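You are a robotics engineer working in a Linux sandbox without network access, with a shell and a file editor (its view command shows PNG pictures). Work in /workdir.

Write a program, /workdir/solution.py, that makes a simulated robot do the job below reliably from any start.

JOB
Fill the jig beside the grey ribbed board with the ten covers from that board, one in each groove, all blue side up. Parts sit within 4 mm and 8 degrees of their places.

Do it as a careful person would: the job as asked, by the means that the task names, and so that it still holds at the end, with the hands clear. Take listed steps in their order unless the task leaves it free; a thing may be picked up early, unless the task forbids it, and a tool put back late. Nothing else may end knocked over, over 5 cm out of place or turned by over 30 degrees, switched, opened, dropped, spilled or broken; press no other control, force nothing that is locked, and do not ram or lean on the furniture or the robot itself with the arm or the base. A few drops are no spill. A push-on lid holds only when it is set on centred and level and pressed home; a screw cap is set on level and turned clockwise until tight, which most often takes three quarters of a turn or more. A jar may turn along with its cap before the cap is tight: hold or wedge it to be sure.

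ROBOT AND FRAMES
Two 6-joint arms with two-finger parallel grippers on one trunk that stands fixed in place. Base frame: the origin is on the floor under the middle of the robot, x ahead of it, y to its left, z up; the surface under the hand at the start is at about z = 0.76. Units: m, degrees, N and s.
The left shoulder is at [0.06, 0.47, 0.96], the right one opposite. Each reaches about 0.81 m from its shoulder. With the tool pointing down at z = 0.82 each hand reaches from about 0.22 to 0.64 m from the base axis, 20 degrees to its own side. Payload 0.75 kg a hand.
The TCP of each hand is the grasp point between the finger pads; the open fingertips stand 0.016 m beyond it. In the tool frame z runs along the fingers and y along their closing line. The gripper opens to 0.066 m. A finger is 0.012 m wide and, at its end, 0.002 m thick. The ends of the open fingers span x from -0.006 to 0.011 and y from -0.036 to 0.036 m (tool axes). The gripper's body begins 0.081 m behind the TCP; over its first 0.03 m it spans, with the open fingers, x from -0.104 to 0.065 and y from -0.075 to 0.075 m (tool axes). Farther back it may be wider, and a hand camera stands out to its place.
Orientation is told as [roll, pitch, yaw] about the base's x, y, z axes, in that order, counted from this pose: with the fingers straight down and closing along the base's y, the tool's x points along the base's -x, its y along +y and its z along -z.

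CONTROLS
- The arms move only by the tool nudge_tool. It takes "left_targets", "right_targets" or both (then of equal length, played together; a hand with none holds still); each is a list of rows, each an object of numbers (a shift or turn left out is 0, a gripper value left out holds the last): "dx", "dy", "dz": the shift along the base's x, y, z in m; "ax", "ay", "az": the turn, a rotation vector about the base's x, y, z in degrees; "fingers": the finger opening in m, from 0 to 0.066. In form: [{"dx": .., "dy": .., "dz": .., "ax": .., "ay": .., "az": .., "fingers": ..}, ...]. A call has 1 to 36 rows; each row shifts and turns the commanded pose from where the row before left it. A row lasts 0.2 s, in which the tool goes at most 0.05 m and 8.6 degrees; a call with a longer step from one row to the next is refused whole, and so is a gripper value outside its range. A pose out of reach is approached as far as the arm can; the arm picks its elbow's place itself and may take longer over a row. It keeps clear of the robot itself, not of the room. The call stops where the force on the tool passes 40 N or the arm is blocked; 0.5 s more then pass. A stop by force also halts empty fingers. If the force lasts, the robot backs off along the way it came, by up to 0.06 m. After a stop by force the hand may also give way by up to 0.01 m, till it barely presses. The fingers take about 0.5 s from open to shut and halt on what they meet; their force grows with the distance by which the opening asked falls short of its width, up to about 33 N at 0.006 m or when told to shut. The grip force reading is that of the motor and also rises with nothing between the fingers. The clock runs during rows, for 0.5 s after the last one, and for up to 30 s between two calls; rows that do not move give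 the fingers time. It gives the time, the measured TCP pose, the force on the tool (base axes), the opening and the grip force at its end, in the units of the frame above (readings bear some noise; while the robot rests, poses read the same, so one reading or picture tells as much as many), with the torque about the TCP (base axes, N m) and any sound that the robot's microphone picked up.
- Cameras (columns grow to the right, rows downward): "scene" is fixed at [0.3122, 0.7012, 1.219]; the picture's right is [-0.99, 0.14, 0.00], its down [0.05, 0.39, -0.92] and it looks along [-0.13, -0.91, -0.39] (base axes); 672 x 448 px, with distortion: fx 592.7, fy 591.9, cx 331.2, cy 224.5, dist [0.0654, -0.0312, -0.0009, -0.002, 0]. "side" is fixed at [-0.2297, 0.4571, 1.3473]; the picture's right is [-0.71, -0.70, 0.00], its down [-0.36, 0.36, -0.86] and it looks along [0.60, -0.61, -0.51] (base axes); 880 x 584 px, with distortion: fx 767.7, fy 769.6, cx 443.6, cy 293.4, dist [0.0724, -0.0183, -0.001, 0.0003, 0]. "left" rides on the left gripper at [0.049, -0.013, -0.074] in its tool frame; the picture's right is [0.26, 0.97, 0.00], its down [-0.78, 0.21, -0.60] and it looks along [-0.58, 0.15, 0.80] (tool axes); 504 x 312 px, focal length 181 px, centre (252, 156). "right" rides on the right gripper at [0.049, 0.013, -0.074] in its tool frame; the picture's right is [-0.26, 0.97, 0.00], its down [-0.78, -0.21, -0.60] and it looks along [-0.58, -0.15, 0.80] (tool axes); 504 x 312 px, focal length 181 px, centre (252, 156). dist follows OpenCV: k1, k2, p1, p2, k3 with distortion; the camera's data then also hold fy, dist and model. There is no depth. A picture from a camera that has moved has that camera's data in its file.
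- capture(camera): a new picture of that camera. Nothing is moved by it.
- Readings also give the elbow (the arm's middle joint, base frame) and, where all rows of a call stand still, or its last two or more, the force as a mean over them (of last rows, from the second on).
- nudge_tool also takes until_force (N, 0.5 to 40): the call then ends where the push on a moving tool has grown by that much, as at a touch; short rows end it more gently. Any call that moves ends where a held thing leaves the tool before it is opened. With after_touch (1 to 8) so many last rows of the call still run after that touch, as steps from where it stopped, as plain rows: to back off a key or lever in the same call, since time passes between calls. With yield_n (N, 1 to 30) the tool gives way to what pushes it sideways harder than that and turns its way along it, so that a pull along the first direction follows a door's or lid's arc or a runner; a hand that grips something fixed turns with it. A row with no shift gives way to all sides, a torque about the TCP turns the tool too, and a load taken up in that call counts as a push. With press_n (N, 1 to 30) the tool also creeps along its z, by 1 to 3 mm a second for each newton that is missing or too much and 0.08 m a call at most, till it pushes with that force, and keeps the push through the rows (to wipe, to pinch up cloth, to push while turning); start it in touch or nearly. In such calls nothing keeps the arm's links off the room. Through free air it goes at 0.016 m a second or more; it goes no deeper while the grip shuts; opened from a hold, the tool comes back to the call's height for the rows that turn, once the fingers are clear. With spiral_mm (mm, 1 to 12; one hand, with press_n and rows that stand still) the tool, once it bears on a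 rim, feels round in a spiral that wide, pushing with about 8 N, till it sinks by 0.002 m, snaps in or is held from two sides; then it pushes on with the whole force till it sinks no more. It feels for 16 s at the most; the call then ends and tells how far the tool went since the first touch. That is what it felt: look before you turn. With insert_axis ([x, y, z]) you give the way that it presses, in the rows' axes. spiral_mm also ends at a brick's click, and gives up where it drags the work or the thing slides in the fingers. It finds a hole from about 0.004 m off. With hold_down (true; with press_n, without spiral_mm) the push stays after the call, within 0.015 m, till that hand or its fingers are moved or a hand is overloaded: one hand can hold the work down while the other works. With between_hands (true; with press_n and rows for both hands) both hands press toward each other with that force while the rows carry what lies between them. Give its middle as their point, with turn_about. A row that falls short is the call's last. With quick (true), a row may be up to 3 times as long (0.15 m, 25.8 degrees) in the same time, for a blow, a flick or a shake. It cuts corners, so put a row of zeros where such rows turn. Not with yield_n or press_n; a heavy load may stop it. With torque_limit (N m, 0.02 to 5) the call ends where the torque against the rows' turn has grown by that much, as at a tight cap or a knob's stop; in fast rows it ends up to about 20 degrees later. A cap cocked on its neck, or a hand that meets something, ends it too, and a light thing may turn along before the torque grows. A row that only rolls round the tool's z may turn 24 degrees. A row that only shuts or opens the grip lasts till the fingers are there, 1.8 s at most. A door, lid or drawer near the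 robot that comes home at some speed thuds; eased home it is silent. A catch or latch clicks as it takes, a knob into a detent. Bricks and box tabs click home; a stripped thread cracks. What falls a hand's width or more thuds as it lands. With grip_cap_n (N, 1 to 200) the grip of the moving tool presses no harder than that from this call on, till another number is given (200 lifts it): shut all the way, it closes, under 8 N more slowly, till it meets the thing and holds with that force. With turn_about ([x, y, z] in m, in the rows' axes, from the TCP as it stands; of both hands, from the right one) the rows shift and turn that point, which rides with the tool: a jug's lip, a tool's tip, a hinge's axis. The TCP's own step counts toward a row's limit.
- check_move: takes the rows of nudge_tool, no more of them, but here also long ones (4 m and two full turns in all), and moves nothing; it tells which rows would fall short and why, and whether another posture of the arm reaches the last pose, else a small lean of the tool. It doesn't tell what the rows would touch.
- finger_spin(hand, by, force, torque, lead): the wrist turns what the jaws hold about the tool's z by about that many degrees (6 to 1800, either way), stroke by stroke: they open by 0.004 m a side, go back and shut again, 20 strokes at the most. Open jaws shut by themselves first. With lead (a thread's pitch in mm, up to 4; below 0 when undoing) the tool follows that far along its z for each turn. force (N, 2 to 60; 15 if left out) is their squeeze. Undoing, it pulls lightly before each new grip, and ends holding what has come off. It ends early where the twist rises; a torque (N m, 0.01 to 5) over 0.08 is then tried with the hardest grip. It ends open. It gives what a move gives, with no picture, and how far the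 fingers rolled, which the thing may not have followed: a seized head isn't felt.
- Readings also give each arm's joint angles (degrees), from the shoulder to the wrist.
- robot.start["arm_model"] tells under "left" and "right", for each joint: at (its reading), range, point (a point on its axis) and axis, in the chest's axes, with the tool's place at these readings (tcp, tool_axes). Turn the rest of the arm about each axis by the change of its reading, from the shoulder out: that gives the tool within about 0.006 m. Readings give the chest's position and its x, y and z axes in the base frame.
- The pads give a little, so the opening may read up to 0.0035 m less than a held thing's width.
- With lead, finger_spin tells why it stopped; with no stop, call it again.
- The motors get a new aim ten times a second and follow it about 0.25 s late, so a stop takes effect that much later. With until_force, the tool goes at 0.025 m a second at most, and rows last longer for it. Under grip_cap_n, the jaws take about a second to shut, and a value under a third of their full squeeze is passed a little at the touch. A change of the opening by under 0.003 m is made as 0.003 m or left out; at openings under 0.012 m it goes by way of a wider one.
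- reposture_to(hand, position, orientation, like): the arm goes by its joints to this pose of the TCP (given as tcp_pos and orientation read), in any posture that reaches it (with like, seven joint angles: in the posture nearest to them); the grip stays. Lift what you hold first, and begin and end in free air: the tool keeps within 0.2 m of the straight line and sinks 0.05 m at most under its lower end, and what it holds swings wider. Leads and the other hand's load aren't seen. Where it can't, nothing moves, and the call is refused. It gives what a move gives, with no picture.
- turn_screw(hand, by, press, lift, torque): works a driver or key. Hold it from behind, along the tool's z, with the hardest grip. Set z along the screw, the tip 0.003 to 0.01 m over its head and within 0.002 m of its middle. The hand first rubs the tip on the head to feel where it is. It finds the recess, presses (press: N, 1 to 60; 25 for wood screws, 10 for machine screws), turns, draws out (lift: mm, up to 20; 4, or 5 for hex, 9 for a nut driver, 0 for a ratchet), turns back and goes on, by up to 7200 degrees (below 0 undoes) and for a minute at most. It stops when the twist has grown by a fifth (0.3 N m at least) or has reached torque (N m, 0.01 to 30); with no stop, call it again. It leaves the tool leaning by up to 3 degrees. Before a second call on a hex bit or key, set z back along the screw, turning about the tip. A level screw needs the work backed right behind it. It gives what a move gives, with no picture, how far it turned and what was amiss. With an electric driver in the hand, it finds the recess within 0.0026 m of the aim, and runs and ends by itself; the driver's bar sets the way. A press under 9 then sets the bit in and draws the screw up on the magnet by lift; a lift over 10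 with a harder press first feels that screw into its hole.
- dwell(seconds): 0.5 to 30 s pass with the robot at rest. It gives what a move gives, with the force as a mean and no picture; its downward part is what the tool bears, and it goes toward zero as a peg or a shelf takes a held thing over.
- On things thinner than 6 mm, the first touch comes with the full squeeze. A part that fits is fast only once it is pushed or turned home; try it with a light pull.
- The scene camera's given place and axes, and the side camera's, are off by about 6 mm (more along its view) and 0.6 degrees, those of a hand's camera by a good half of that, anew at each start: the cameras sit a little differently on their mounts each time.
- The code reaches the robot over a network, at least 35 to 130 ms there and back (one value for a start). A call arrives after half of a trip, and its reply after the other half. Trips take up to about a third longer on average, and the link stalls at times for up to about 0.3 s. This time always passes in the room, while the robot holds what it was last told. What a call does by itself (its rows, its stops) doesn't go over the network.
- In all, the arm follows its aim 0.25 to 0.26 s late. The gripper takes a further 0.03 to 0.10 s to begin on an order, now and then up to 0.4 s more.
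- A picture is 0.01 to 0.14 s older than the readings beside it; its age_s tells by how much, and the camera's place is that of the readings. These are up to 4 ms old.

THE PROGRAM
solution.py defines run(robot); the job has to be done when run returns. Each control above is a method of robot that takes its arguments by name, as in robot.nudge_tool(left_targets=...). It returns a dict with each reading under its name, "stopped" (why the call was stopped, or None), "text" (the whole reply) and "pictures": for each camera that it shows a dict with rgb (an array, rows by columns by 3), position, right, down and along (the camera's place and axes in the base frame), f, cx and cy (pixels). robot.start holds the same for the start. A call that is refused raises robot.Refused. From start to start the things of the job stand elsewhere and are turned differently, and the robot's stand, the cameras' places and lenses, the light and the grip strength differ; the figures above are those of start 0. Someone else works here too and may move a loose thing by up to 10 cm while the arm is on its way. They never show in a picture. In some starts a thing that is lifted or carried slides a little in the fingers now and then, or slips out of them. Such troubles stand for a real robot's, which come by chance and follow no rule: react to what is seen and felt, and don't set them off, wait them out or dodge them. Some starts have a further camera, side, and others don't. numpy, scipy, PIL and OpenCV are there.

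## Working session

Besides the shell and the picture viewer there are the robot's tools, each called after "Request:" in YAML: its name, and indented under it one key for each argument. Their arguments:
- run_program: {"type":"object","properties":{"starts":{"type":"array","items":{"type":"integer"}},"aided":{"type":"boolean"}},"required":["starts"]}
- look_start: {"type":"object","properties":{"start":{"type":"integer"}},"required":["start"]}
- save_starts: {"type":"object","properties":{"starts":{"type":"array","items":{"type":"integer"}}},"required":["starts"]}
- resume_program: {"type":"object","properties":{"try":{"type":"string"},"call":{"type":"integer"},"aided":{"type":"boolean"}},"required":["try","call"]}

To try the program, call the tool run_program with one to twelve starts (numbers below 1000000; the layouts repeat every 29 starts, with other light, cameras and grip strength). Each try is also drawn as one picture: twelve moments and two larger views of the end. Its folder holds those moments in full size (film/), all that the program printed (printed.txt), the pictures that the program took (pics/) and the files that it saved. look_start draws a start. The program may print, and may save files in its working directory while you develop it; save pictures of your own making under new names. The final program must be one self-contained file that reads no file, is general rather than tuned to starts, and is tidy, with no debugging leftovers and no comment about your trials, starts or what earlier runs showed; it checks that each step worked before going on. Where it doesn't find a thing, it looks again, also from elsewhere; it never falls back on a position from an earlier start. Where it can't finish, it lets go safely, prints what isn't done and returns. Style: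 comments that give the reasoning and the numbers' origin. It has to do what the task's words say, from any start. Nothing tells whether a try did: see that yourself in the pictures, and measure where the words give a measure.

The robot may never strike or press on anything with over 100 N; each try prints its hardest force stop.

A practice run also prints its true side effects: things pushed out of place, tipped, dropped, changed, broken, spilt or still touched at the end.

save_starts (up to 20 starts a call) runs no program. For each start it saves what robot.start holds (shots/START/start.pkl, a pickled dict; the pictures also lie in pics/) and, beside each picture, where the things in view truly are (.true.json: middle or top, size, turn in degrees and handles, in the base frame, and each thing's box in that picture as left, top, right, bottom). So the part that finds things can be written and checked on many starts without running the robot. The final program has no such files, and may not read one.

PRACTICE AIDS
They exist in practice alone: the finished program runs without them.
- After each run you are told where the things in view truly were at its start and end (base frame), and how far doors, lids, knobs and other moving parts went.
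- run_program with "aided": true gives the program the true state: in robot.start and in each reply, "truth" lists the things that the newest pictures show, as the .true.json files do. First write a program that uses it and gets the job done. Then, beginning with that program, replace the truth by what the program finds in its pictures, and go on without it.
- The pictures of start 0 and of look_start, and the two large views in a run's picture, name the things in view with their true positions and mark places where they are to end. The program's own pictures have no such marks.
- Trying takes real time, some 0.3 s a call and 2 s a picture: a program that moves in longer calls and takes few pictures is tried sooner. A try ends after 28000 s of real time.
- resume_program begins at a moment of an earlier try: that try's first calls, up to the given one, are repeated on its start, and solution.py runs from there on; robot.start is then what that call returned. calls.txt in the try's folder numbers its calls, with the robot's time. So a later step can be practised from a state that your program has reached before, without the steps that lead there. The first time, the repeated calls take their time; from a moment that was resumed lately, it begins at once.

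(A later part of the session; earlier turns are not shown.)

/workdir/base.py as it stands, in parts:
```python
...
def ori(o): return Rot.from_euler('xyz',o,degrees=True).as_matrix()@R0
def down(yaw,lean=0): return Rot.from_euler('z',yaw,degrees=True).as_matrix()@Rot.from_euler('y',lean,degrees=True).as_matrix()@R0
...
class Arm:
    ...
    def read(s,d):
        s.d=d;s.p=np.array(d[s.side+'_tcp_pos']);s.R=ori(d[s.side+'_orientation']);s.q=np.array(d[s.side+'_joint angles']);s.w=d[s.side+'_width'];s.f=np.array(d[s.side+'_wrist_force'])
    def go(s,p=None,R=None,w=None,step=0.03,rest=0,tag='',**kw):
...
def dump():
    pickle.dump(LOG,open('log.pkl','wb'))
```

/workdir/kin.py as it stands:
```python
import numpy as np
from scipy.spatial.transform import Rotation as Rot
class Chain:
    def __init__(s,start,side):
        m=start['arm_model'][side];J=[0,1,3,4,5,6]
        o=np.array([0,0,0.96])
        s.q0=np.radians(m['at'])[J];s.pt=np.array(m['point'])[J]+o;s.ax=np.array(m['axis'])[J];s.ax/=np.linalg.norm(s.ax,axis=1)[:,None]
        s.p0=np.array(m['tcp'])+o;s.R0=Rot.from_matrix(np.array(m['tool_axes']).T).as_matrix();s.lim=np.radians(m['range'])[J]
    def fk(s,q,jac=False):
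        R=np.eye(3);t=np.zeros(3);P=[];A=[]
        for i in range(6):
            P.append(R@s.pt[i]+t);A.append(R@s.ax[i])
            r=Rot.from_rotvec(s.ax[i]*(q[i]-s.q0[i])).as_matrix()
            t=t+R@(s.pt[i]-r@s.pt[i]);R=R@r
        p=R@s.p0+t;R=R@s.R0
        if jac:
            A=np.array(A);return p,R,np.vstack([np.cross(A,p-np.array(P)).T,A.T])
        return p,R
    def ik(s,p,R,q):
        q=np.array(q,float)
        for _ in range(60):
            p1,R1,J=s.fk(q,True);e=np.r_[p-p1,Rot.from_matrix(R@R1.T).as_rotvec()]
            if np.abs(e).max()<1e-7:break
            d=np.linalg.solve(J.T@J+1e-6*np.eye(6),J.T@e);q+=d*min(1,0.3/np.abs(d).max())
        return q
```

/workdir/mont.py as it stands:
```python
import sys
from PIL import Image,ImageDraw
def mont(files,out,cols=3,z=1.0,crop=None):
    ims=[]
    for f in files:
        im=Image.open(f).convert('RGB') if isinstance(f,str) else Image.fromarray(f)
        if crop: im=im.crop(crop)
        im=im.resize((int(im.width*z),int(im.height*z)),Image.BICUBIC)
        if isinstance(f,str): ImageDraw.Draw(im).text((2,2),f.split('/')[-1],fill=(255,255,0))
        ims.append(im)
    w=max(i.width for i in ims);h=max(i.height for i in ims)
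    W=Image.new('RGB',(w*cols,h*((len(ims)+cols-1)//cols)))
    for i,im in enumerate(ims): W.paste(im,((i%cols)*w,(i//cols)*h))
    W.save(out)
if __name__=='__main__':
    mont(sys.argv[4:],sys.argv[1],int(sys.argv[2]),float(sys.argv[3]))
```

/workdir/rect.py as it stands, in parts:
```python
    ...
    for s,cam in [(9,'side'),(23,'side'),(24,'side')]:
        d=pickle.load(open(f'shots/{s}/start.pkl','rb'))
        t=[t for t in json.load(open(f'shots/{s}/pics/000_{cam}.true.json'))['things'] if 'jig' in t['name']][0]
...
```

View /workdir/v/m.png

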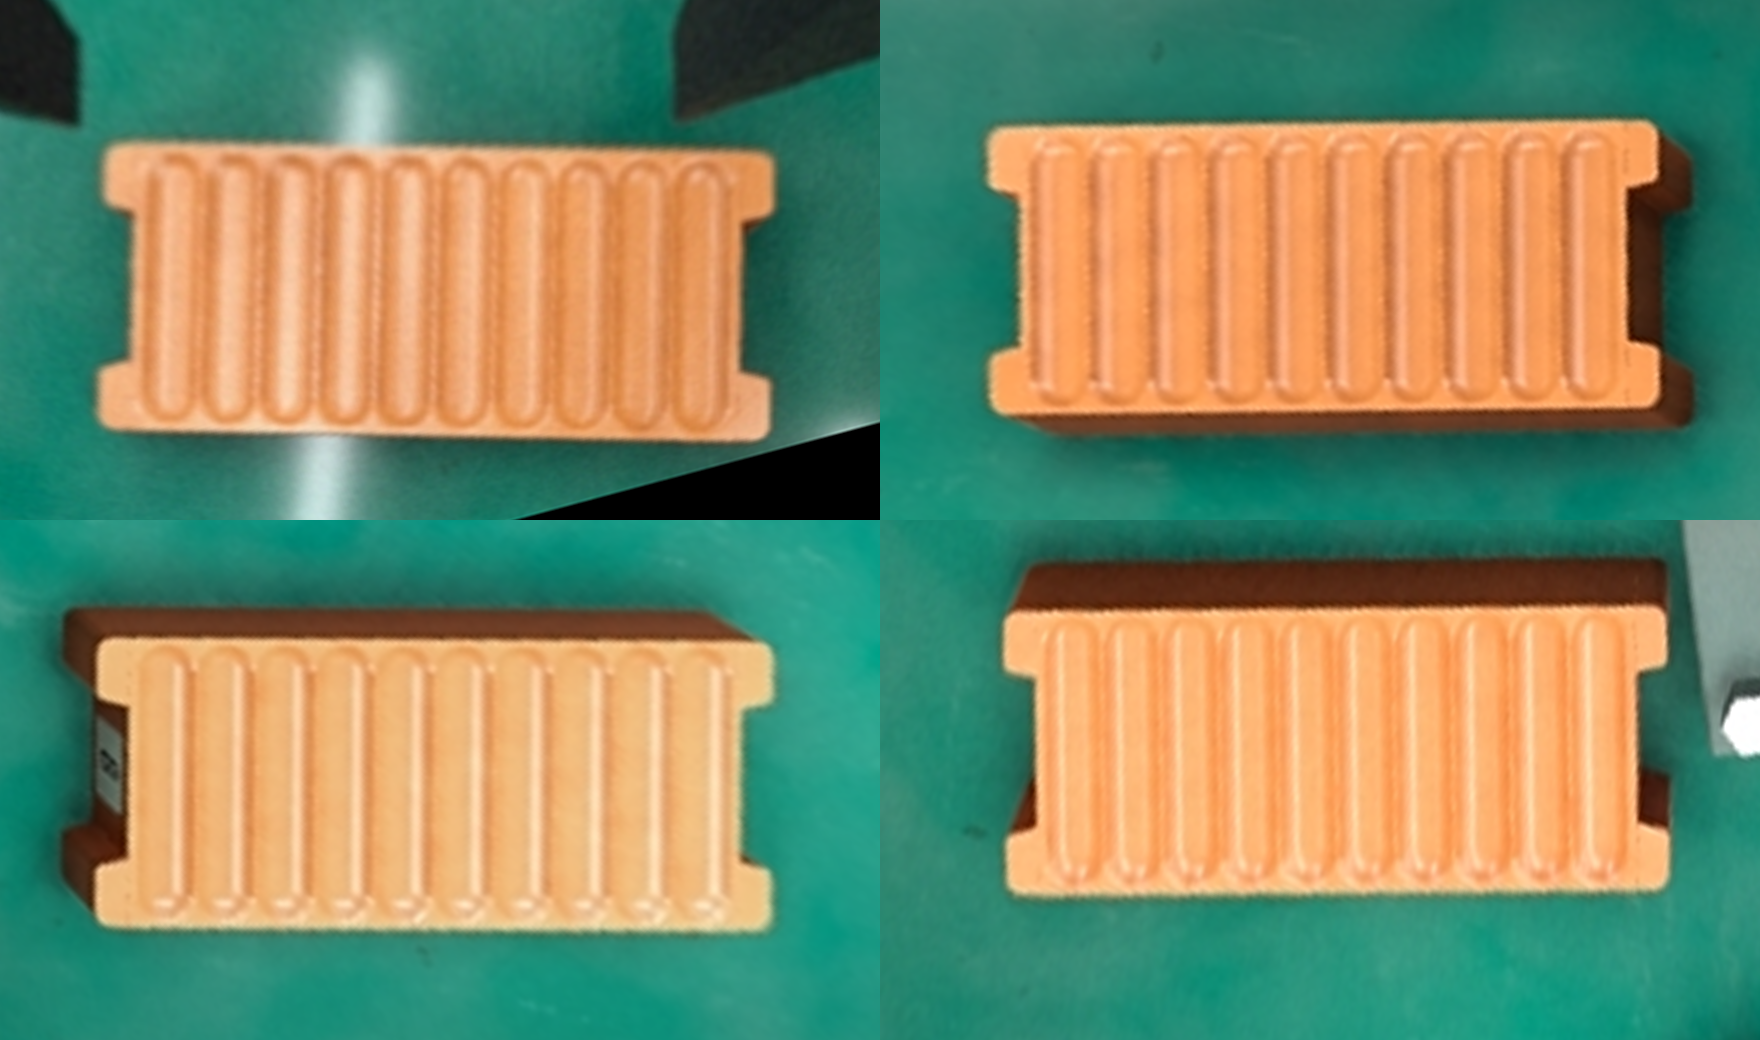

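```bash
cd /workdir; cat > e2.py <<'E'
def run(robot):
    T=robot.start['truth']
    jig=[t for t in T if 'jig' in t['name']][0]
    a=Arm(robot,'right');ch=Chain(robot.start,'right')
    c=np.array(jig['centre'])
    R=down(jig['yaw']-180 if jig['yaw']>90 else jig['yaw'])
    P=np.array([c[0],c[1],0.87])
    d=robot.reposture_to(hand='right',position=list(P),orientation=[0,0,float(jig['yaw']-180 if jig['yaw']>90 else jig['yaw'])])
    print(d['text']);a.read(d);a.cp=P;a.cR=R
    c0=ch.ik(P,R,np.radians(a.q[[0,1,3,4,5,6]]))
    rec=[]
    for j in range(6):
        seq=np.r_[np.arange(1,17),np.arange(15,-17,-1),np.arange(-15,5)]
        for k in seq:
            cc=c0.copy();cc[j]+=np.radians(k*0.125)
            a.go(*ch.fk(cc),tag=f'j{j}')
            pic=None
            if k%4==0: pic=robot.capture(camera='right')['pictures']['right']
            rec.append((j,cc,a.d,pic))
    pickle.dump((robot.start,rec),open('rec.pkl','wb'))
    print('\n'*3000)
E
cat base.py kin.py e2.py > solution.py
```

```text
(no output)
```

Request:
run_program:
  starts: [0]
  aided: true

```text
start 0: the program ran to its end; ended at 351 s after 511 calls; force stops 0; side effects: none; picture: runs/005_start0/film.png
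truly, at the start (base frame, m): grooved jig number eight middle [0.349, -0.108, 0.768], turned 84.0 degrees; moulded cover middle [0.268, 0.124, 0.773], turned -97.0 degrees; moulded cover middle [0.254, 0.051, 0.773], turned -96.0 degrees; moulded cover middle [0.307, 0.117, 0.773], turned -103.0 degrees; moulded cover middle [0.292, 0.042, 0.773], turned -100.0 degrees; moulded cover middle [0.345, 0.112, 0.773], turned -99.0 degrees; moulded cover middle [0.33, 0.034, 0.773], turned -96.0 degrees; moulded cover middle [0.383, 0.104, 0.773], turned -102.0 degrees; moulded cover middle [0.368, 0.027, 0.773], turned -94.0 degrees; moulded cover middle [0.421, 0.094, 0.773], turned -107.0 degrees; moulded cover middle [0.406, 0.019, 0.773], turned -106.0 degrees; ribbed board middle [0.338, 0.073, 0.765], turned -101.0 degrees; press lever middle [0.609, -0.22, 1.078], turned to -0.0 degrees (shut 0.0, open 80.0); hand roller middle [0.51, 0.063, 0.772], turned -90.0 degrees; roller wheel middle [0.51, 0.0, 0.775], turned to 0.4 degrees (shut 0.0, open 360.0); plastic cover middle [0.498, 0.28, 0.776], turned -90.0 degrees
truly, at the end (base frame, m): grooved jig number eight middle [0.349, -0.108, 0.768], turned 84.0 degrees; moulded cover middle [0.268, 0.124, 0.773], turned -97.0 degrees; moulded cover middle [0.254, 0.051, 0.773], turned -96.0 degrees; moulded cover middle [0.307, 0.117, 0.773], turned -103.0 degrees; moulded cover middle [0.292, 0.042, 0.773], turned -100.0 degrees; moulded cover middle [0.345, 0.112, 0.773], turned -99.0 degrees; moulded cover middle [0.33, 0.034, 0.773], turned -96.0 degrees; moulded cover middle [0.383, 0.104, 0.773], turned -102.0 degrees; moulded cover middle [0.368, 0.027, 0.773], turned -94.0 degrees; moulded cover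 middle [0.421, 0.094, 0.773], turned -107.0 degrees; moulded cover middle [0.406, 0.019, 0.773], turned -106.0 degrees; ribbed board middle [0.338, 0.073, 0.765], turned -101.0 degrees; roller wheel middle [0.51, 0.0, 0.775], turned to 0.4 degrees (shut 0.0, open 360.0); hand roller middle [0.51, 0.063, 0.772], turned -90.0 degrees; press ram middle [0.62, -0.18, 0.875], slid to 0.0 (shut 0.0, open 0.028); clear key middle [0.61, 0.078, 0.786], slid to -0.0 (shut 0.0, open 0.002)
truly, parts that move: press lever turns from 0 (shut) to 80 (open) degrees: -0 at the start, -0 to -0 on the way, -0 at the end; roller wheel turns from 0 (shut) to 360 (open) degrees: 0.4 at the start, 0.4 to 0.4 on the way, 0.4 at the end; press ram slides from 0 (shut) to 28 (open) mm: 0 at the start, 0 to 0 on the way, 0 at the end; clear key slides from 0 (shut) to 2 (open) mm: -0 at the start, -0 to -0 on the way, -0 at the end
```

```bash
cd /workdir; cat > plot.py <<'E'
import numpy as np,cv2
COL=[(200,0,0),(0,140,0),(0,0,220),(200,120,0),(140,0,160),(0,150,150),(0,0,0)]
def plot(series,title='',w=400,h=280,dots=False):
    im=np.full((h,w,3),255,np.uint8)
    X=np.concatenate([s[0] for s in series]);Y=np.concatenate([s[1] for s in series])
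    x0,x1,y0,y1=X.min(),X.max()+1e-9,Y.min(),Y.max()+1e-9
    f=lambda x,y:np.c_[40+(np.array(x)-x0)/(x1-x0)*(w-50),h-20-(np.array(y)-y0)/(y1-y0)*(h-40)].astype(np.int32)
    for t in np.linspace(y0,y1,5):
        p=f([x0],[t])[0];cv2.line(im,(40,p[1]),(w-10,p[1]),(225,225,225));cv2.putText(im,f'{t:.2f}',(0,p[1]+4),0,.35,(0,0,0))
    for t in np.linspace(x0,x1,5):
        p=f([t],[y0])[0];cv2.putText(im,f'{t:.2f}',(p[0]-18,h-4),0,.35,(0,0,0))
    for i,s in enumerate(series):
        P=f(*s)
        if not dots: cv2.polylines(im,[P],False,COL[i%7],1,cv2.LINE_AA)
        for p in P: cv2.circle(im,tuple(map(int,p)),1,COL[i%7],-1)
    cv2.putText(im,title,(45,12),0,.45,(0,0,0));return im
def grid(ims,cols,out):
    while len(ims)%cols: ims.append(ims[0]*0+255)
    cv2.imwrite(out,np.vstack([np.hstack(ims[i:i+cols]) for i in range(0,len(ims),cols)])[...,::-1])
E
cat > vis0.py <<'E'
import numpy as np,cv2
from scipy.spatial.transform import Rotation as Rot
from scipy.ndimage import map_coordinates,gaussian_filter
def T_(R,p):
    T=np.eye(4);T[:3,:3]=R;T[:3,3]=p;return T
def camT(c): return T_(Rot.from_matrix(np.array([c['right'],c['down'],c['along']]).T).as_matrix(),c['position'])
def pj(c,X): return X[...,:2]/X[...,2:]*c['f']+[c['cx']-.5,c['cy']-.5]
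def jig_outline():
    P=[];N=[]
    def seg(a,b,n):
        a=np.array(a,float);b=np.array(b,float);k=int(np.linalg.norm(b-a)/1.5)+1
        for t in np.linspace(0,1,k):P.append(a+(b-a)*t);N.append(n)
    for s in (1,-1):
        seg((-79,36*s),(79,36*s),(0,s));seg((76*s,-17),(76*s,17),(s,0))
        for t in (1,-1): seg((84*s,24*t),(84*s,31*t),(s,0))
    return np.c_[np.array(P)/1e3,np.zeros(len(P))],np.c_[np.array(N,float),np.zeros(len(P))]
JP,JN=jig_outline()
def fitjig(c,T,ranges=(14,8,4,3,3)):
    im=c['rgb'].astype(np.float32);F=gaussian_filter(im[...,0],0.6);dark=cv2.dilate((im.max(2)<60).astype(np.uint8),np.ones((5,5)))
    for rg in ranges:
        X=JP@T[:3,:3].T+T[:3,3];u=pj(c,X)
        tg=pj(c,X+1e-4*np.cross(JN,[0,0,1])@T[:3,:3].T)-u;n=np.c_[-tg[:,1],tg[:,0]];n/=np.linalg.norm(n,axis=1)[:,None]
        n*=np.sign(np.sum(n*(pj(c,X+1e-4*JN@T[:3,:3].T)-u),1))[:,None]
        s=np.arange(-rg-1,rg+1.01,0.25);S=u[:,None]+n[:,None]*s[None,:,None]
        smp=lambda A,o=1:map_coordinates(A,[S[...,1],S[...,0]],order=o,mode='nearest')
        pr=smp(F,3);g=pr[:,:-4]-pr[:,4:];ss=s[2:-2]
        org=smp(im[...,0]-im[...,2])[:,:-4]
        k=np.argmax(g*(org>30),1).clip(1,len(ss)-2);i=np.arange(len(k))
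        a,b,d=g[i,k-1],g[i,k],g[i,k+1];off=ss[k]+0.25*0.5*(a-d)/np.minimum(a-2*b+d,-1e-6)
        ok=(b>15)&(np.abs(off)<rg)&(S[...,0].min(1)>0)&(S[...,0].max(1)<503)&(S[...,1].min(1)>0)&(S[...,1].max(1)<311)&(smp(dark,0)[i,k+2]==0)
        tgt=(u+n*off[:,None])[ok];nn=n[ok];P=JP[ok]
        for it in range(6):
            def res(T): return np.sum((pj(c,P@T[:3,:3].T+T[:3,3])-tgt)*nn,1)
            def upd(x): return T@T_(Rot.from_rotvec(x[3:]).as_matrix(),x[:3])
            r=res(T);J=np.array([(res(upd(e*1e-6))-r)/1e-6 for e in np.eye(6)]).T
            w=1/(1+(r/(0.1*rg))**2);T=upd(-np.linalg.solve(J.T@(J*w[:,None])+np.eye(6),J.T@(w*r)))
    return T,r,ok,tgt
E
cat > a2.py <<'E'
import pickle,numpy as np
from base import *;from kin import *;from plot import *;from vis0 import *
np.set_printoptions(linewidth=200,suppress=True,precision=2)
st,rec=pickle.load(open('runs/005_start0/rec.pkl','rb'));ch=Chain(st,'right')
def est(d):
    q=np.radians(np.array(d['right_joint angles'])[[0,1,3,4,5,6]]);p,R,J=ch.fk(q,True)
    A=np.vstack([J[:3]/5e-5,J[3:]/5e-4,np.eye(6)/5e-4]);b=np.r_[(d['right_tcp_pos']-p)/5e-5,Rot.from_matrix(ori(d['right_orientation'])@R.T).as_rotvec()/5e-4,np.zeros(6)]
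    return q+np.linalg.lstsq(A,b,rcond=None)[0]
Wj=T_(Rot.from_euler('z',84-90,degrees=True).as_matrix(),[0.349,-0.108,0.776])
ims=[];ims2=[]
c0=rec[0][1].copy();c0[0]-=np.radians(.125)
for j in range(6):
    rr=[r for r in rec if r[0]==j]
    C=np.degrees([r[1]-c0 for r in rr]);Q=np.degrees([est(r[2])-c0 for r in rr])
    ims.append(plot([(C[:,j],Q[:,j]-C[:,j])],f'j{j}: q-c vs c'))
    E=[];X=[]
    for r,q in zip(rr,Q):
        if r[3] is None: continue
        c=r[3];Tc=camT(c);T,res,ok,_=fitjig(c,np.linalg.inv(Tc)@Wj)
        Tt=Wj@np.linalg.inv(T);tip=np.linalg.inv(Tc)@np.r_[np.array(r[2]['right_tcp_pos'])+0.016*ori(r[2]['right_orientation'])[:,2],1]
        E.append(np.r_[((Tt-Tc)@tip)[:3]*1e3,Rot.from_matrix(Tt[:3,:3]@Tc[:3,:3].T).as_rotvec(degrees=True)]);X.append(q[j])
    E=np.array(E);print(j,E.mean(0),E.std(0),np.median(np.abs(res)),ok.sum())
    ims2.append(plot([(np.array(X),E[:,k]-E[:,k].mean()) for k in range(6)],f'j{j} true-read xyz(rgb) rot vs q'))
grid(ims+ims2,3,'v/m.png')
E
python3 a2.py; head -24 runs/005_start0/printed.txt | cut -c1-200
```

```text
0 [-1.98  7.93 -0.79 -0.26 -0.67 -0.99] [0.26 0.13 0.13 0.08 0.08 0.03] 0.06878990158090019 235
1 [-1.93  7.82 -0.71 -0.26 -0.67 -1.  ] [0.16 0.26 0.17 0.07 0.05 0.01] 0.0705399622355398 224
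2 [-2.    7.91 -0.76 -0.3  -0.68 -1.  ] [0.12 0.14 0.12 0.08 0.06 0.02] 0.06074857902348706 239
3 [-1.95  7.86 -0.75 -0.28 -0.67 -1.  ] [0.13 0.08 0.11 0.05 0.04 0.02] 0.07123071744304149 228
4 [-1.96  7.82 -0.78 -0.26 -0.67 -1.01] [0.12 0.17 0.14 0.07 0.06 0.01] 0.06098182945589034 235
5 [-1.98  7.86 -0.74 -0.3  -0.67 -1.  ] [0.15 0.13 0.09 0.05 0.04 0.01] 0.06118963734393236 238
t: 2.0
left_tcp_pos: [0.2787, 0.082, 1.0602]
left_orientation: [0.7, 0.3, 0.0]
left_wrist_force: [0.0, 0.0, -0.1]
left_wrist_torque: [0.09, 0.04, -0.01]
left_width: 0.066
left_gripper_force: 0.0
left_joint angles: [60.6, 18.1, 0.0, 65.5, 0.0, 97.1, 60.5]
left_elbow: [0.1341, 0.3389, 1.227]
right_tcp_pos: [0.3479, -0.1075, 0.8687]
right_orientation: [0.2, 0.2, 83.7]
right_wrist_force: [0.4, 1.5, 2.8]
right_wrist_torque: [-0.11, 0.07, 0.02]
right_width: 0.066
right_gripper_force: 0.1
right_joint angles: [51.5, 27.9, 0.0, 87.6, 0.0, 64.9, -32.3]
right_elbow: [0.1799, -0.3192, 1.1969]
chest position: [0.0001, -0.0, 0.9602]
chest axes: [[1.0, 0.0, 0.0], [0.0, 1.0, 0.0], [0.0, 0.0, 1.0]]
j0 right t 2.8 cmd [ 348.2 -107.4  870. ] err [-0.2 -0.7 -2. ] [-0.2  0.3 -0. ] F [ 0.5 -0.1  2.2] w 0.066 0.1 q [ 51.4  27.9   0.   87.6   0.1  64.8 -32.8] None []
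j0 right t 3.6 cmd [ 347.4 -106.7  870. ] err [ 0.5 -1.5 -2.2] [-0.2  0.3 -0.2] F [-0.3  1.   2.7] w 0.066 0.0 q [ 51.4  27.9   0.   87.6   0.1  64.8 -32.8] None []
j0 right t 4.5 cmd [ 346.6 -106.1  870. ] err [ 1.3 -2.2 -2.7] [-0.3  0.3 -0.3] F [ 1.1 -0.1  2. ] w 0.066 0.1 q [ 51.4  28.    0.   87.6   0.1  64.8 -32.8] None []
j0 right t 5.3 cmd [ 345.8 -105.5  870. ] err [ 0.2 -1.6 -3.9] [-0.2  0.2 -0. ] F [2.3 1.4 1.9] w 0.066 0.2 q [ 51.7  28.    0.   87.9   0.   64.4 -32.8] None []
j0 right t 6.2 cmd [ 345.  -104.9  870. ] err [ 0.2 -1.9 -4. ] [-0.3  0.2 -0. ] F [-0.1  1.   1.6] w 0.066 0.2 q [ 51.9  28.    0.   88.    0.   64.4 -32.8] None []
```

View /workdir/v/m.png

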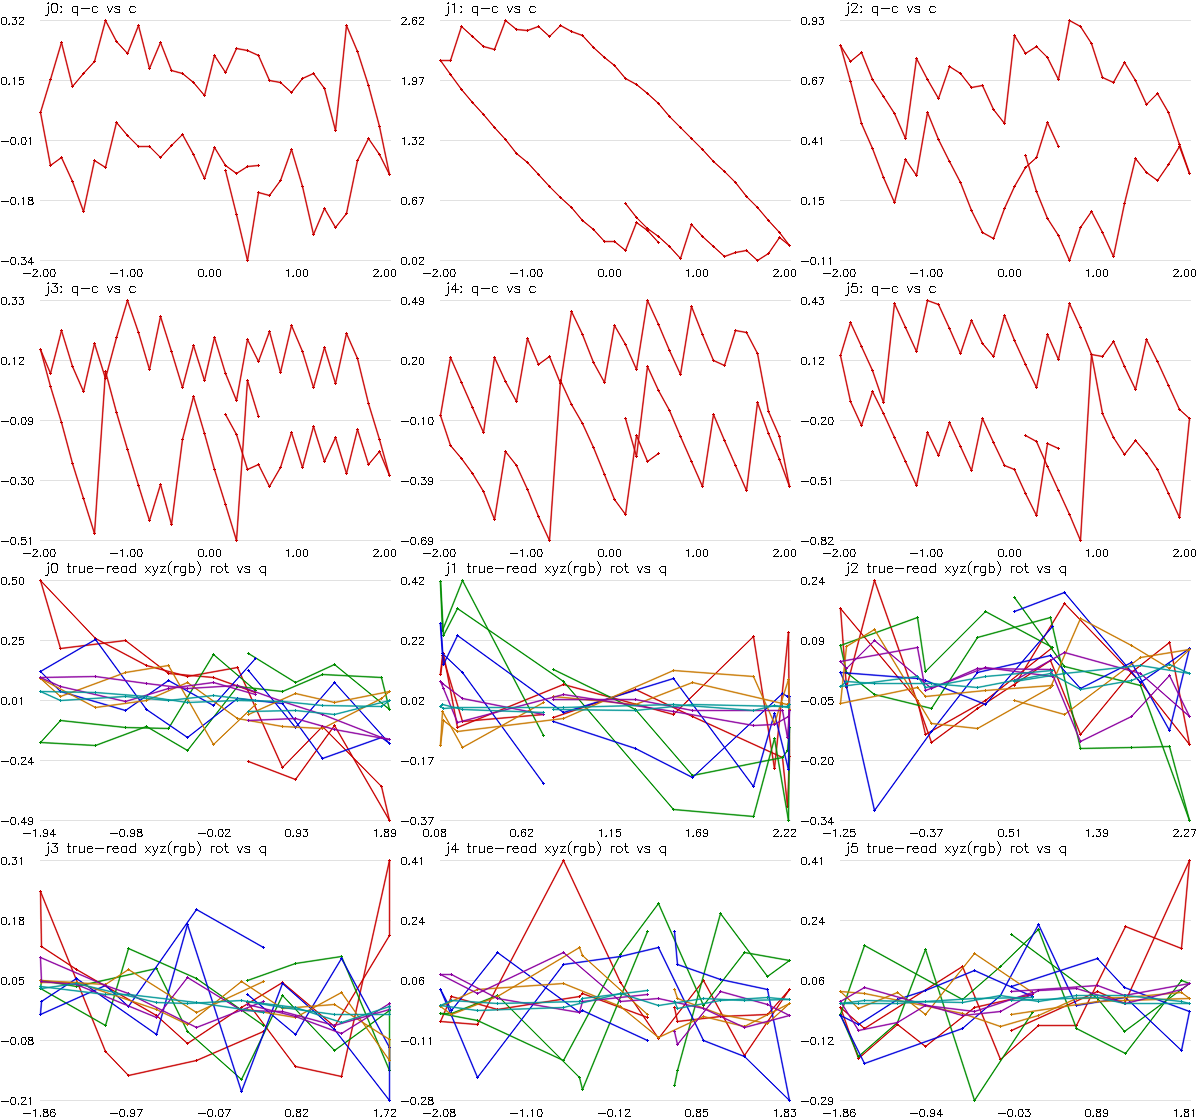

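```bash
cd /workdir; python3 - <<'E'
import pickle,numpy as np
from mont import *
L=pickle.load(open('runs/004_start0/log.pkl','rb'))
g=lambda i:(255*(L[i][2]['pictures']['right']['rgb']/255.)**0.55).astype(np.uint8)
mont([g(1),g(2),g(4)],'v/m.png',1,6,(150,85,350,165))
E
```

```text
(no output)
```

View /workdir/v/m.png

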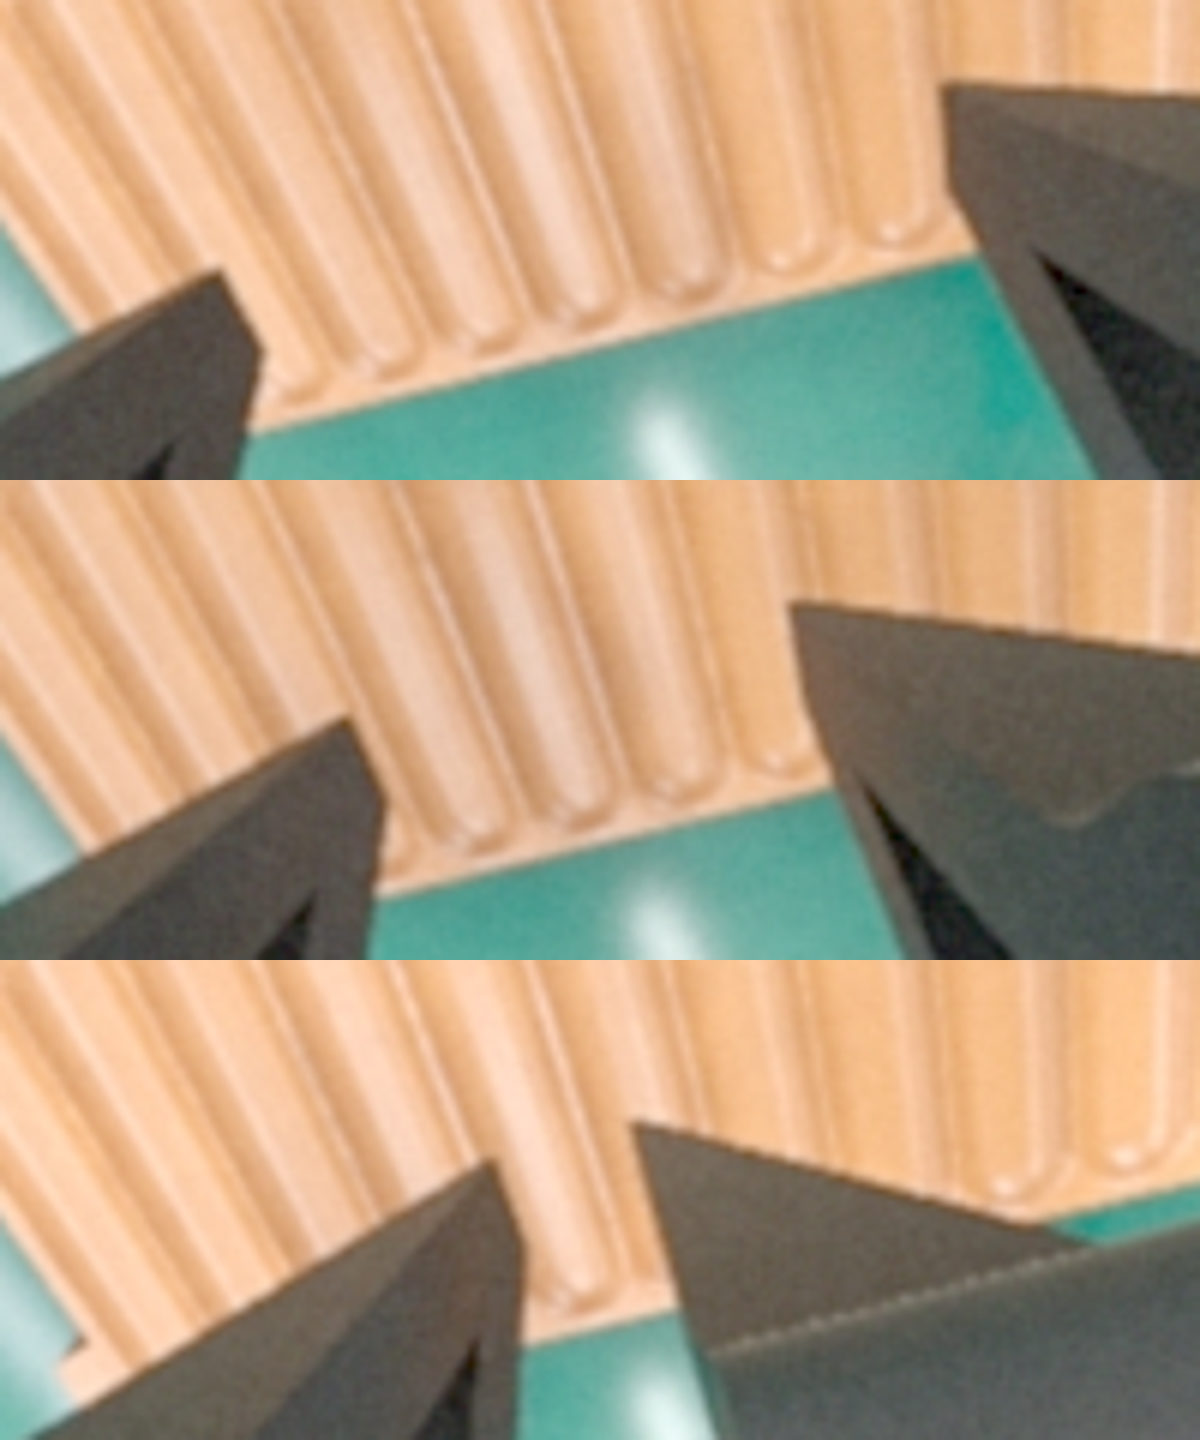

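```bash
cd /workdir; cat > a3.py <<'E'
import pickle,numpy as np
from base import *;from vis0 import *
from scipy.optimize import least_squares
from mont import *
np.set_printoptions(linewidth=200,suppress=True,precision=2)
def mount(c,d,side): return np.linalg.inv(T_(ori(d[side+'_orientation']),d[side+'_tcp_pos']))@camT(c)
M={}
for side in ['left','right']:
    Ms=[]
    for s in range(40):
        d=pickle.load(open(f'shots/{s}/start.pkl','rb'));Ms.append(mount(d['pictures'][side],d,side))
    Ms=np.array(Ms);M[side]=T_(Rot.from_matrix(Ms[:,:3,:3]).mean().as_matrix(),Ms[:,:3,3].mean(0));print(side,(Ms[:,:3,3].mean(0)*1e3),Ms[:,:3,3].std(0)*1e3,np.round(M[side][:3,:3].T,4).tolist())
print([ (pickle.load(open(f'shots/{s}/start.pkl','rb'))['pictures']['left']['f']) for s in range(10)])
def model(m,w):
    # m: xa,xb,gap, outer dx,dy, inner dx, inner dy, outer start dy
    segs=[]
    for s in (1,-1):
        A=np.array([m[0],s*(w/2+m[2]),16]);B=np.array([m[1],s*(w/2+m[2]),16]);A1=A+[0,s*m[7],0]
        segs+=[(A1+2*np.array([m[3],s*m[4],-1]),A1+20*np.array([m[3],s*m[4],-1]),s,14),(A+(B-A)*.2,A+(B-A)*.8,-s,8),(B+2*np.array([m[5],s*m[6],-1]),B+20*np.array([m[5],s*m[6],-1]),-s,14)]
    return segs
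def pts(c,Tc,m,w):
    U=[];N=[];Ti=np.linalg.inv(Tc)
    for a,b,sg,n in model(m,w):
        P=np.linspace(a,b,n)/1e3;u=pj(c,P@Ti[:3,:3].T+Ti[:3,3]);t=u[-1]-u[0];t/=np.linalg.norm(t)
        U.append(u);N.append(np.tile(sg*np.array([t[1],-t[0]]),(n,1)))
    return np.vstack(U),np.vstack(N)
def edges(c,u,n,rg):
    F=gaussian_filter(np.minimum(c['rgb'].astype(np.float32)@[.3,.59,.11],255),0.6)
    s=np.arange(-rg-1,rg+1.01,0.25);S=u[:,None]+n[:,None]*s[None,:,None]
    pr=map_coordinates(F,[S[...,1],S[...,0]],order=3,mode='nearest');g=pr[:,4:]-pr[:,:-4];ss=s[2:-2]
    k=np.argmax(g*(pr[:,:-4]<120),1).clip(1,len(ss)-2);i=np.arange(len(k))
    a,b,d=g[i,k-1],g[i,k],g[i,k+1];off=ss[k]+0.25*0.5*(a-d)/np.minimum(a-2*b+d,-1e-6)
    return u+n*off[:,None],(b>10)&(np.abs(off)<rg)
L=pickle.load(open('runs/004_start0/log.pkl','rb'))
obs=[(L[i][2]['pictures']['right'],L[i][3]['right_width']*1e3) for i in (1,2,3,4)]
def Tc(side,x): return T_(M[side][:3,:3]@Rot.from_rotvec(x[3:]/1e3).as_matrix(),M[side][:3,3]+x[:3]/1e3)
m=np.array([7,-5,0,.2,.5,-.2,0,0.]);x=np.zeros(6)
if __name__=='__main__':
    m0=m.copy()
    for rg in (12,8,5,3,2,2):
        tg=[]
        for c,w in obs:
            u,n=pts(c,Tc('right',x),m,w);t,ok=edges(c,u,n,rg);tg.append((t,n,ok))
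        def res(z):
            r=[np.sum((pts(c,Tc('right',z[8:]),z[:8],w)[0]-t)*n,1)[ok] for (c,w),(t,n,ok) in zip(obs,tg)]
            return np.concatenate(r+[(z[:8]-m0)*np.array([1,1,1,5,5,5,20,1])*0.02,z[8:11]*0.02,z[11:]*0.05])
        o=least_squares(res,np.r_[m,x],loss='soft_l1',f_scale=rg*.1);m,x=o.x[:8],o.x[8:];print(rg,m,x,np.median(np.abs(o.fun)),len(o.fun))
    ims=[]
    for c,w in obs[:3]:
        im=cv2.resize(c['rgb'],None,fx=4,fy=4,interpolation=cv2.INTER_CUBIC);u,n=pts(c,Tc('right',x),m,w)
        for p,k in zip(u,n): cv2.line(im,tuple(((p+.5)*4).astype(int)),tuple(((p+.5+k)*4).astype(int)),(0,255,255))
        ims.append(im)
    mont(ims,'v/m.png',1,1,(500,350,1500,680))
E
python3 a3.py
```

```text
left [ 48.68 -12.81 -73.5 ] [0.48 0.26 0.46] [[0.2561, 0.9667, 0.0001], [-0.7758, 0.2056, -0.5966], [-0.5767, 0.1527, 0.8026]]
right [ 48.69  12.9  -74.54] [0.37 0.32 0.18] [[-0.2558, 0.9667, 0.0002], [-0.7757, -0.2052, -0.5969], [-0.577, -0.1528, 0.8023]]
[180.8, 180.8, 180.8, 180.8, 180.8, 180.8, 180.8, 180.8, 180.8, 180.8]
12 [ 7.86 -1.58  0.37  0.21  0.39 -0.41  0.1   2.48] [-4.28  1.7   0.4  14.   -3.38  2.24] 0.14216431913436473 302
8 [ 7.48 -1.99  0.1   0.21  0.41 -0.35  0.1   1.95] [-3.5   1.59  0.23  0.4   0.95  3.14] 0.07308411182388316 302
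5 [ 7.5  -2.01  0.11  0.21  0.42 -0.36  0.1   1.9 ] [-3.5   1.56  0.19  0.68  1.22  3.19] 0.07482733618459989 302
3 [ 7.49 -2.02  0.11  0.21  0.42 -0.36  0.09  1.9 ] [-3.5   1.63  0.17  0.53  0.7   3.03] 0.07203535936290742 300
2 [ 7.47 -2.03  0.11  0.21  0.42 -0.35  0.09  1.91] [-3.5   1.62  0.18  0.47  0.8   3.06] 0.07207552098977374 302
2 [ 7.46 -2.03  0.11  0.21  0.42 -0.35  0.09  1.91] [-3.51  1.62  0.18  0.47  0.8   3.06] 0.07151950950592025 302
```

View /workdir/v/m.png

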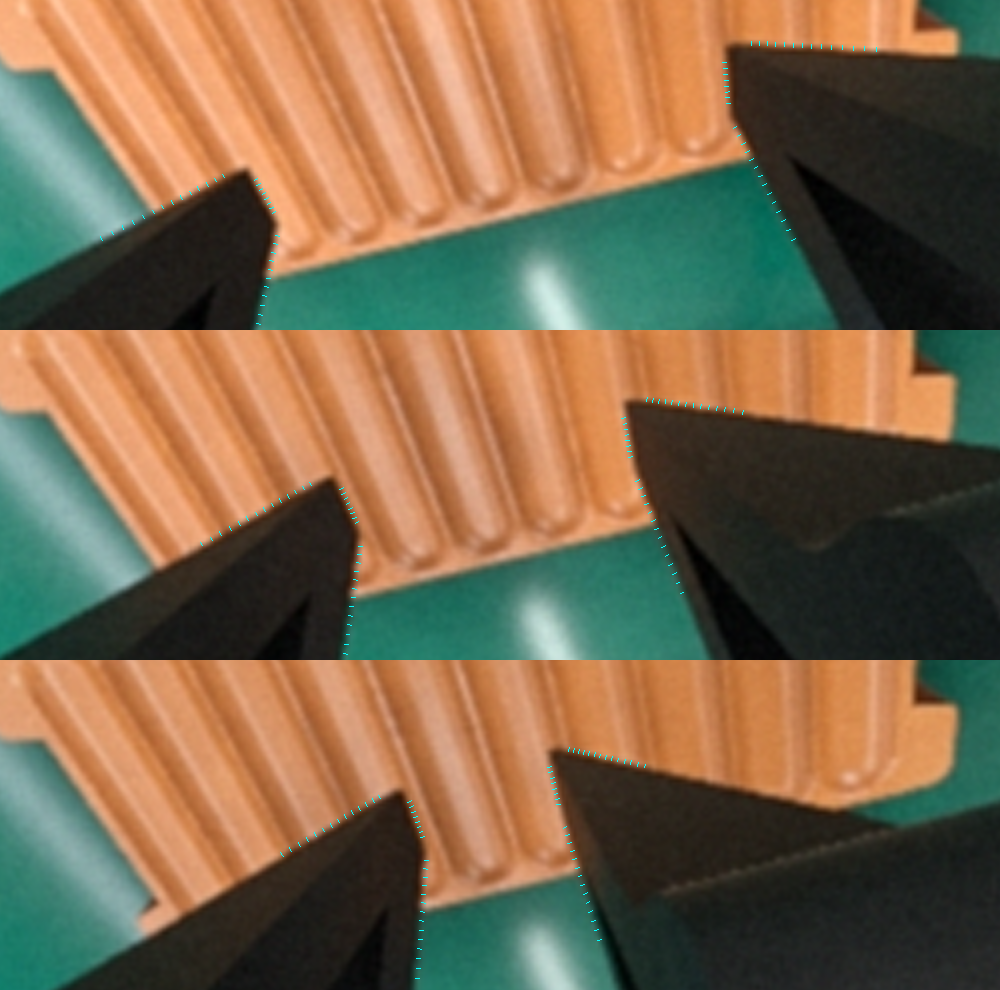

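```bash
cd /workdir; cat > a4.py <<'E'
from a3 import *
m=np.array([7.46,-2.03,.11,.21,.42,-.35,.09,1.91])
st,rec=pickle.load(open('runs/005_start0/rec.pkl','rb'))
A=np.array([mount(r[3],r[2],'right')[:3,3]*1e3 for r in rec if r[3] is not None]);print(A.mean(0),A.std(0),mount(st['pictures']['right'],st,'right')[:3,3]*1e3)
for side in ['left','right']:
  X=[]
  for s in range(40):
    d=pickle.load(open(f'shots/{s}/start.pkl','rb'));c=d['pictures'][side];w=d[side+'_width']*1e3
    best=None
    for x0 in [(a,b) for a in (-6,-2,2) for b in (-3,0,3)]:
        x=np.r_[x0,0,0,0,0.]
        for rg in (8,5,3,2):
            u,n=pts(c,Tc(side,x),m,w);t,ok=edges(c,u,n,rg)
            res=lambda z:np.r_[np.sum((pts(c,Tc(side,z),m,w)[0]-t)*n,1)[ok],z[:3]*.02,z[3:]*.05]
            o=least_squares(res,x,loss='cauchy',f_scale=rg*.1,max_nfev=8);x=o.x
        sc=(np.abs(o.fun[:-6])<.3).sum()
        if best is None or sc>best[0]: best=(sc,x)
        if sc>66:break
    if s<10: print(side,s,best,mount(c,d,side)[:3,3]*1e3-M[side][:3,3]*1e3)
    if best[0]>55:X.append(best[1])
  X=np.array(X);print(side,len(X),X.mean(0),X.std(0),X.min(0),X.max(0))
E
python3 a4.py | tail -24
```

```text
[180.8, 180.8, 180.8, 180.8, 180.8, 180.8, 180.8, 180.8, 180.8, 180.8]
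[ 48.59  13.26 -74.6 ] [0.15 0.17 0.16] [ 49.17  13.1  -74.58]
left 0 (np.int64(68), array([-4.55,  0.05,  2.15, -4.28,  2.09, -4.28])) [0.1  0.2  0.19]
left 1 (np.int64(67), array([ 0.58, -0.07, -1.15,  5.81, -1.85,  2.4 ])) [-0.16  0.13 -0.24]
left 2 (np.int64(62), array([ 0.96, -1.04, -9.99, -2.31, -0.37, -1.73])) [-0.1  -0.41  0.09]
left 3 (np.int64(59), array([ 0.78,  2.57, -0.35, 15.96,  1.41, -1.06])) [-0.19  0.3  -0.3 ]
left 4 (np.int64(61), array([-4.47,  2.29,  0.58,  0.84,  3.1 , -4.56])) [ 0.24 -0.05 -0.23]
left 5 (np.int64(70), array([ 1.83, -1.46,  1.5 , -0.26,  1.3 ,  0.92])) [-0.2   0.09 -0.  ]
left 6 (np.int64(67), array([ 0.13, -1.23, -0.7 ,  0.56,  0.64,  3.1 ])) [-0.24  0.68 -0.11]
left 7 (np.int64(68), array([-1.21,  0.85, -0.59, -6.55, -0.  ,  4.87])) [ 0.07 -0.06 -0.39]
left 8 (np.int64(67), array([ 1.32,  2.18, -0.17, -4.59,  0.75, -4.52])) [-0.07 -0.21 -0.02]
left 9 (np.int64(71), array([-0.31,  1.5 , -7.61,  1.59,  3.65, -2.01])) [-0.2  -0.35 -0.15]
left 40 [-0.72 -0.15 -1.22  0.4   1.25 -1.25] [2.38 2.37 3.95 3.63 1.93 3.37] [-5.61 -5.52 -9.99 -6.55 -2.36 -9.35] [ 3.6   4.89  6.51 15.96  7.72  5.7 ]
right 0 (np.int64(62), array([-3.45,  1.66,  0.12, -0.25,  0.64,  2.12])) [ 0.47  0.21 -0.05]
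right 1 (np.int64(69), array([ 0.84,  1.35, -2.58,  2.45,  4.26,  7.42])) [-0.07  0.6  -0.01]
right 2 (np.int64(65), array([-3.17, -2.31,  1.26,  0.27, -2.04, -0.44])) [-0.33 -0.15 -0.21]
right 3 (np.int64(68), array([-0.84, -1.93, -1.99, -1.89, -1.44,  0.33])) [-0.1   0.16  0.27]
right 4 (np.int64(66), array([-0.49, -0.79,  2.61, -0.01, -1.52,  4.94])) [0.1  0.11 0.04]
right 5 (np.int64(70), array([-0.19,  1.04,  2.51,  2.66,  6.61, -3.37])) [-0.49 -0.21 -0.49]
right 6 (np.int64(63), array([ 0.17, -0.74, -4.31, -0.83, -6.  ,  1.64])) [-0.19  0.21 -0.27]
right 7 (np.int64(69), array([-1.39, -0.5 , -0.41, -2.46,  1.53, -0.38])) [-0.4  0.3  0. ]
right 8 (np.int64(61), array([-0.5 , -1.35, -4.45,  3.3 ,  0.23,  0.38])) [-0.36 -0.5  -0.11]
right 9 (np.int64(71), array([-5.37, -1.17,  0.04,  0.45, -0.11,  6.72])) [-0.21 -0.54  0.13]
right 40 [-0.78  0.5  -0.61  0.51 -0.09  1.92] [2.3  1.74 2.97 3.09 2.3  3.14] [-6.84 -3.73 -6.63 -7.74 -6.07 -6.3 ] [3.4  3.32 4.01 8.55 6.61 7.79]
```

```bash
cd /workdir; cat > e3.py <<'E'
def run(robot):
    a=Arm(robot,'right');ch=Chain(robot.start,'right');rng=np.random.default_rng(0)
    P=np.array([0.36,-0.11,0.83]);R=down(60)
    d=robot.reposture_to(hand='right',position=list(P),orientation=[0,0,60]);a.read(d);a.cp=P;a.cR=R
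    c0=ch.ik(P,R,np.radians(a.q[[0,1,3,4,5,6]]))
    def play(cs):
        rows=[]
        for c in cs:
            p,R=ch.fk(c);rows.append(dict(zip(['dx','dy','dz','ax','ay','az'],map(float,np.r_[p-a.cp,Rot.from_matrix(R@a.cR.T).as_rotvec(degrees=True)]))));a.cp=p;a.cR=R
        d=robot.nudge_tool(right_targets=rows);a.read(d);return d
    rec=[]
    B=np.radians([1.0,-3.5,-1.5,1.2,1.2,1.2]);D=np.radians([.5,-1.7,-.8,.7,.7,.7])
    S={'fast':[1,1,0],'mid':[1,1,.5,.25,0],'slow':[1,1,.8,.6,.4,.3,.2,.1,0],'fastrest':[1,1,0,0,0,0,0]}
    for name in list(S)+['dith','dith2']:
        for k in range(14):
            c=c0+np.radians(rng.uniform(-.5,.5,6))
            if name in S: cs=[c+B*s for s in S[name]]
            elif name=='dith': cs=[c+D*s for s in [1.3,-1.2,1.1,-1,.9,-.8,.7,-.6,.5,-.4,.3,-.2,.1,0]]
            else: cs=[c+D*s for s in np.repeat([1.2,-1,.8,-.6,.45,-.3,.15,0],2)]
            d=play(cs);d2=play([c]) if k<4 else None
            rec.append((name,c,d,d2))
    pickle.dump((robot.start,rec),open('rec.pkl','wb'))
E
cat base.py kin.py e3.py > solution.py
cat > a5.py <<'E'
import pickle,sys,glob,numpy as np
from base import *;from kin import *
np.set_printoptions(linewidth=200,suppress=True,precision=2)
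for f in sorted(glob.glob(sys.argv[1]+'/rec.pkl')):
    st,rec=pickle.load(open(f,'rb'));ch=Chain(st,'right');print(f)
    def est(d):
        q=np.radians(np.array(d['right_joint angles'])[[0,1,3,4,5,6]]);p,R,J=ch.fk(q,True)
        A=np.vstack([J[:3]/1e-4,J[3:]/8e-4,np.eye(6)/5e-4]);b=np.r_[(d['right_tcp_pos']-p)/1e-4,Rot.from_matrix(ori(d['right_orientation'])@R.T).as_rotvec()/8e-4,np.zeros(6)]
        return q+np.linalg.lstsq(A,b,rcond=None)[0]
    for n in dict.fromkeys(r[0] for r in rec):
        rr=[r for r in rec if r[0]==n]
        E=np.degrees([est(r[2])-r[1] for r in rr]);P=np.array([r[2]['right_tcp_pos']-ch.fk(r[1])[0] for r in rr])*1e3
        cr=np.array([np.subtract(r[3]['right_tcp_pos'],r[2]['right_tcp_pos']) for r in rr if r[3]])*1e3
        print(f'{n:9}',E.mean(0),E.std(0),P.mean(0),P.std(0),'creep',cr.mean(0))
E
```

```text
(no output)
```

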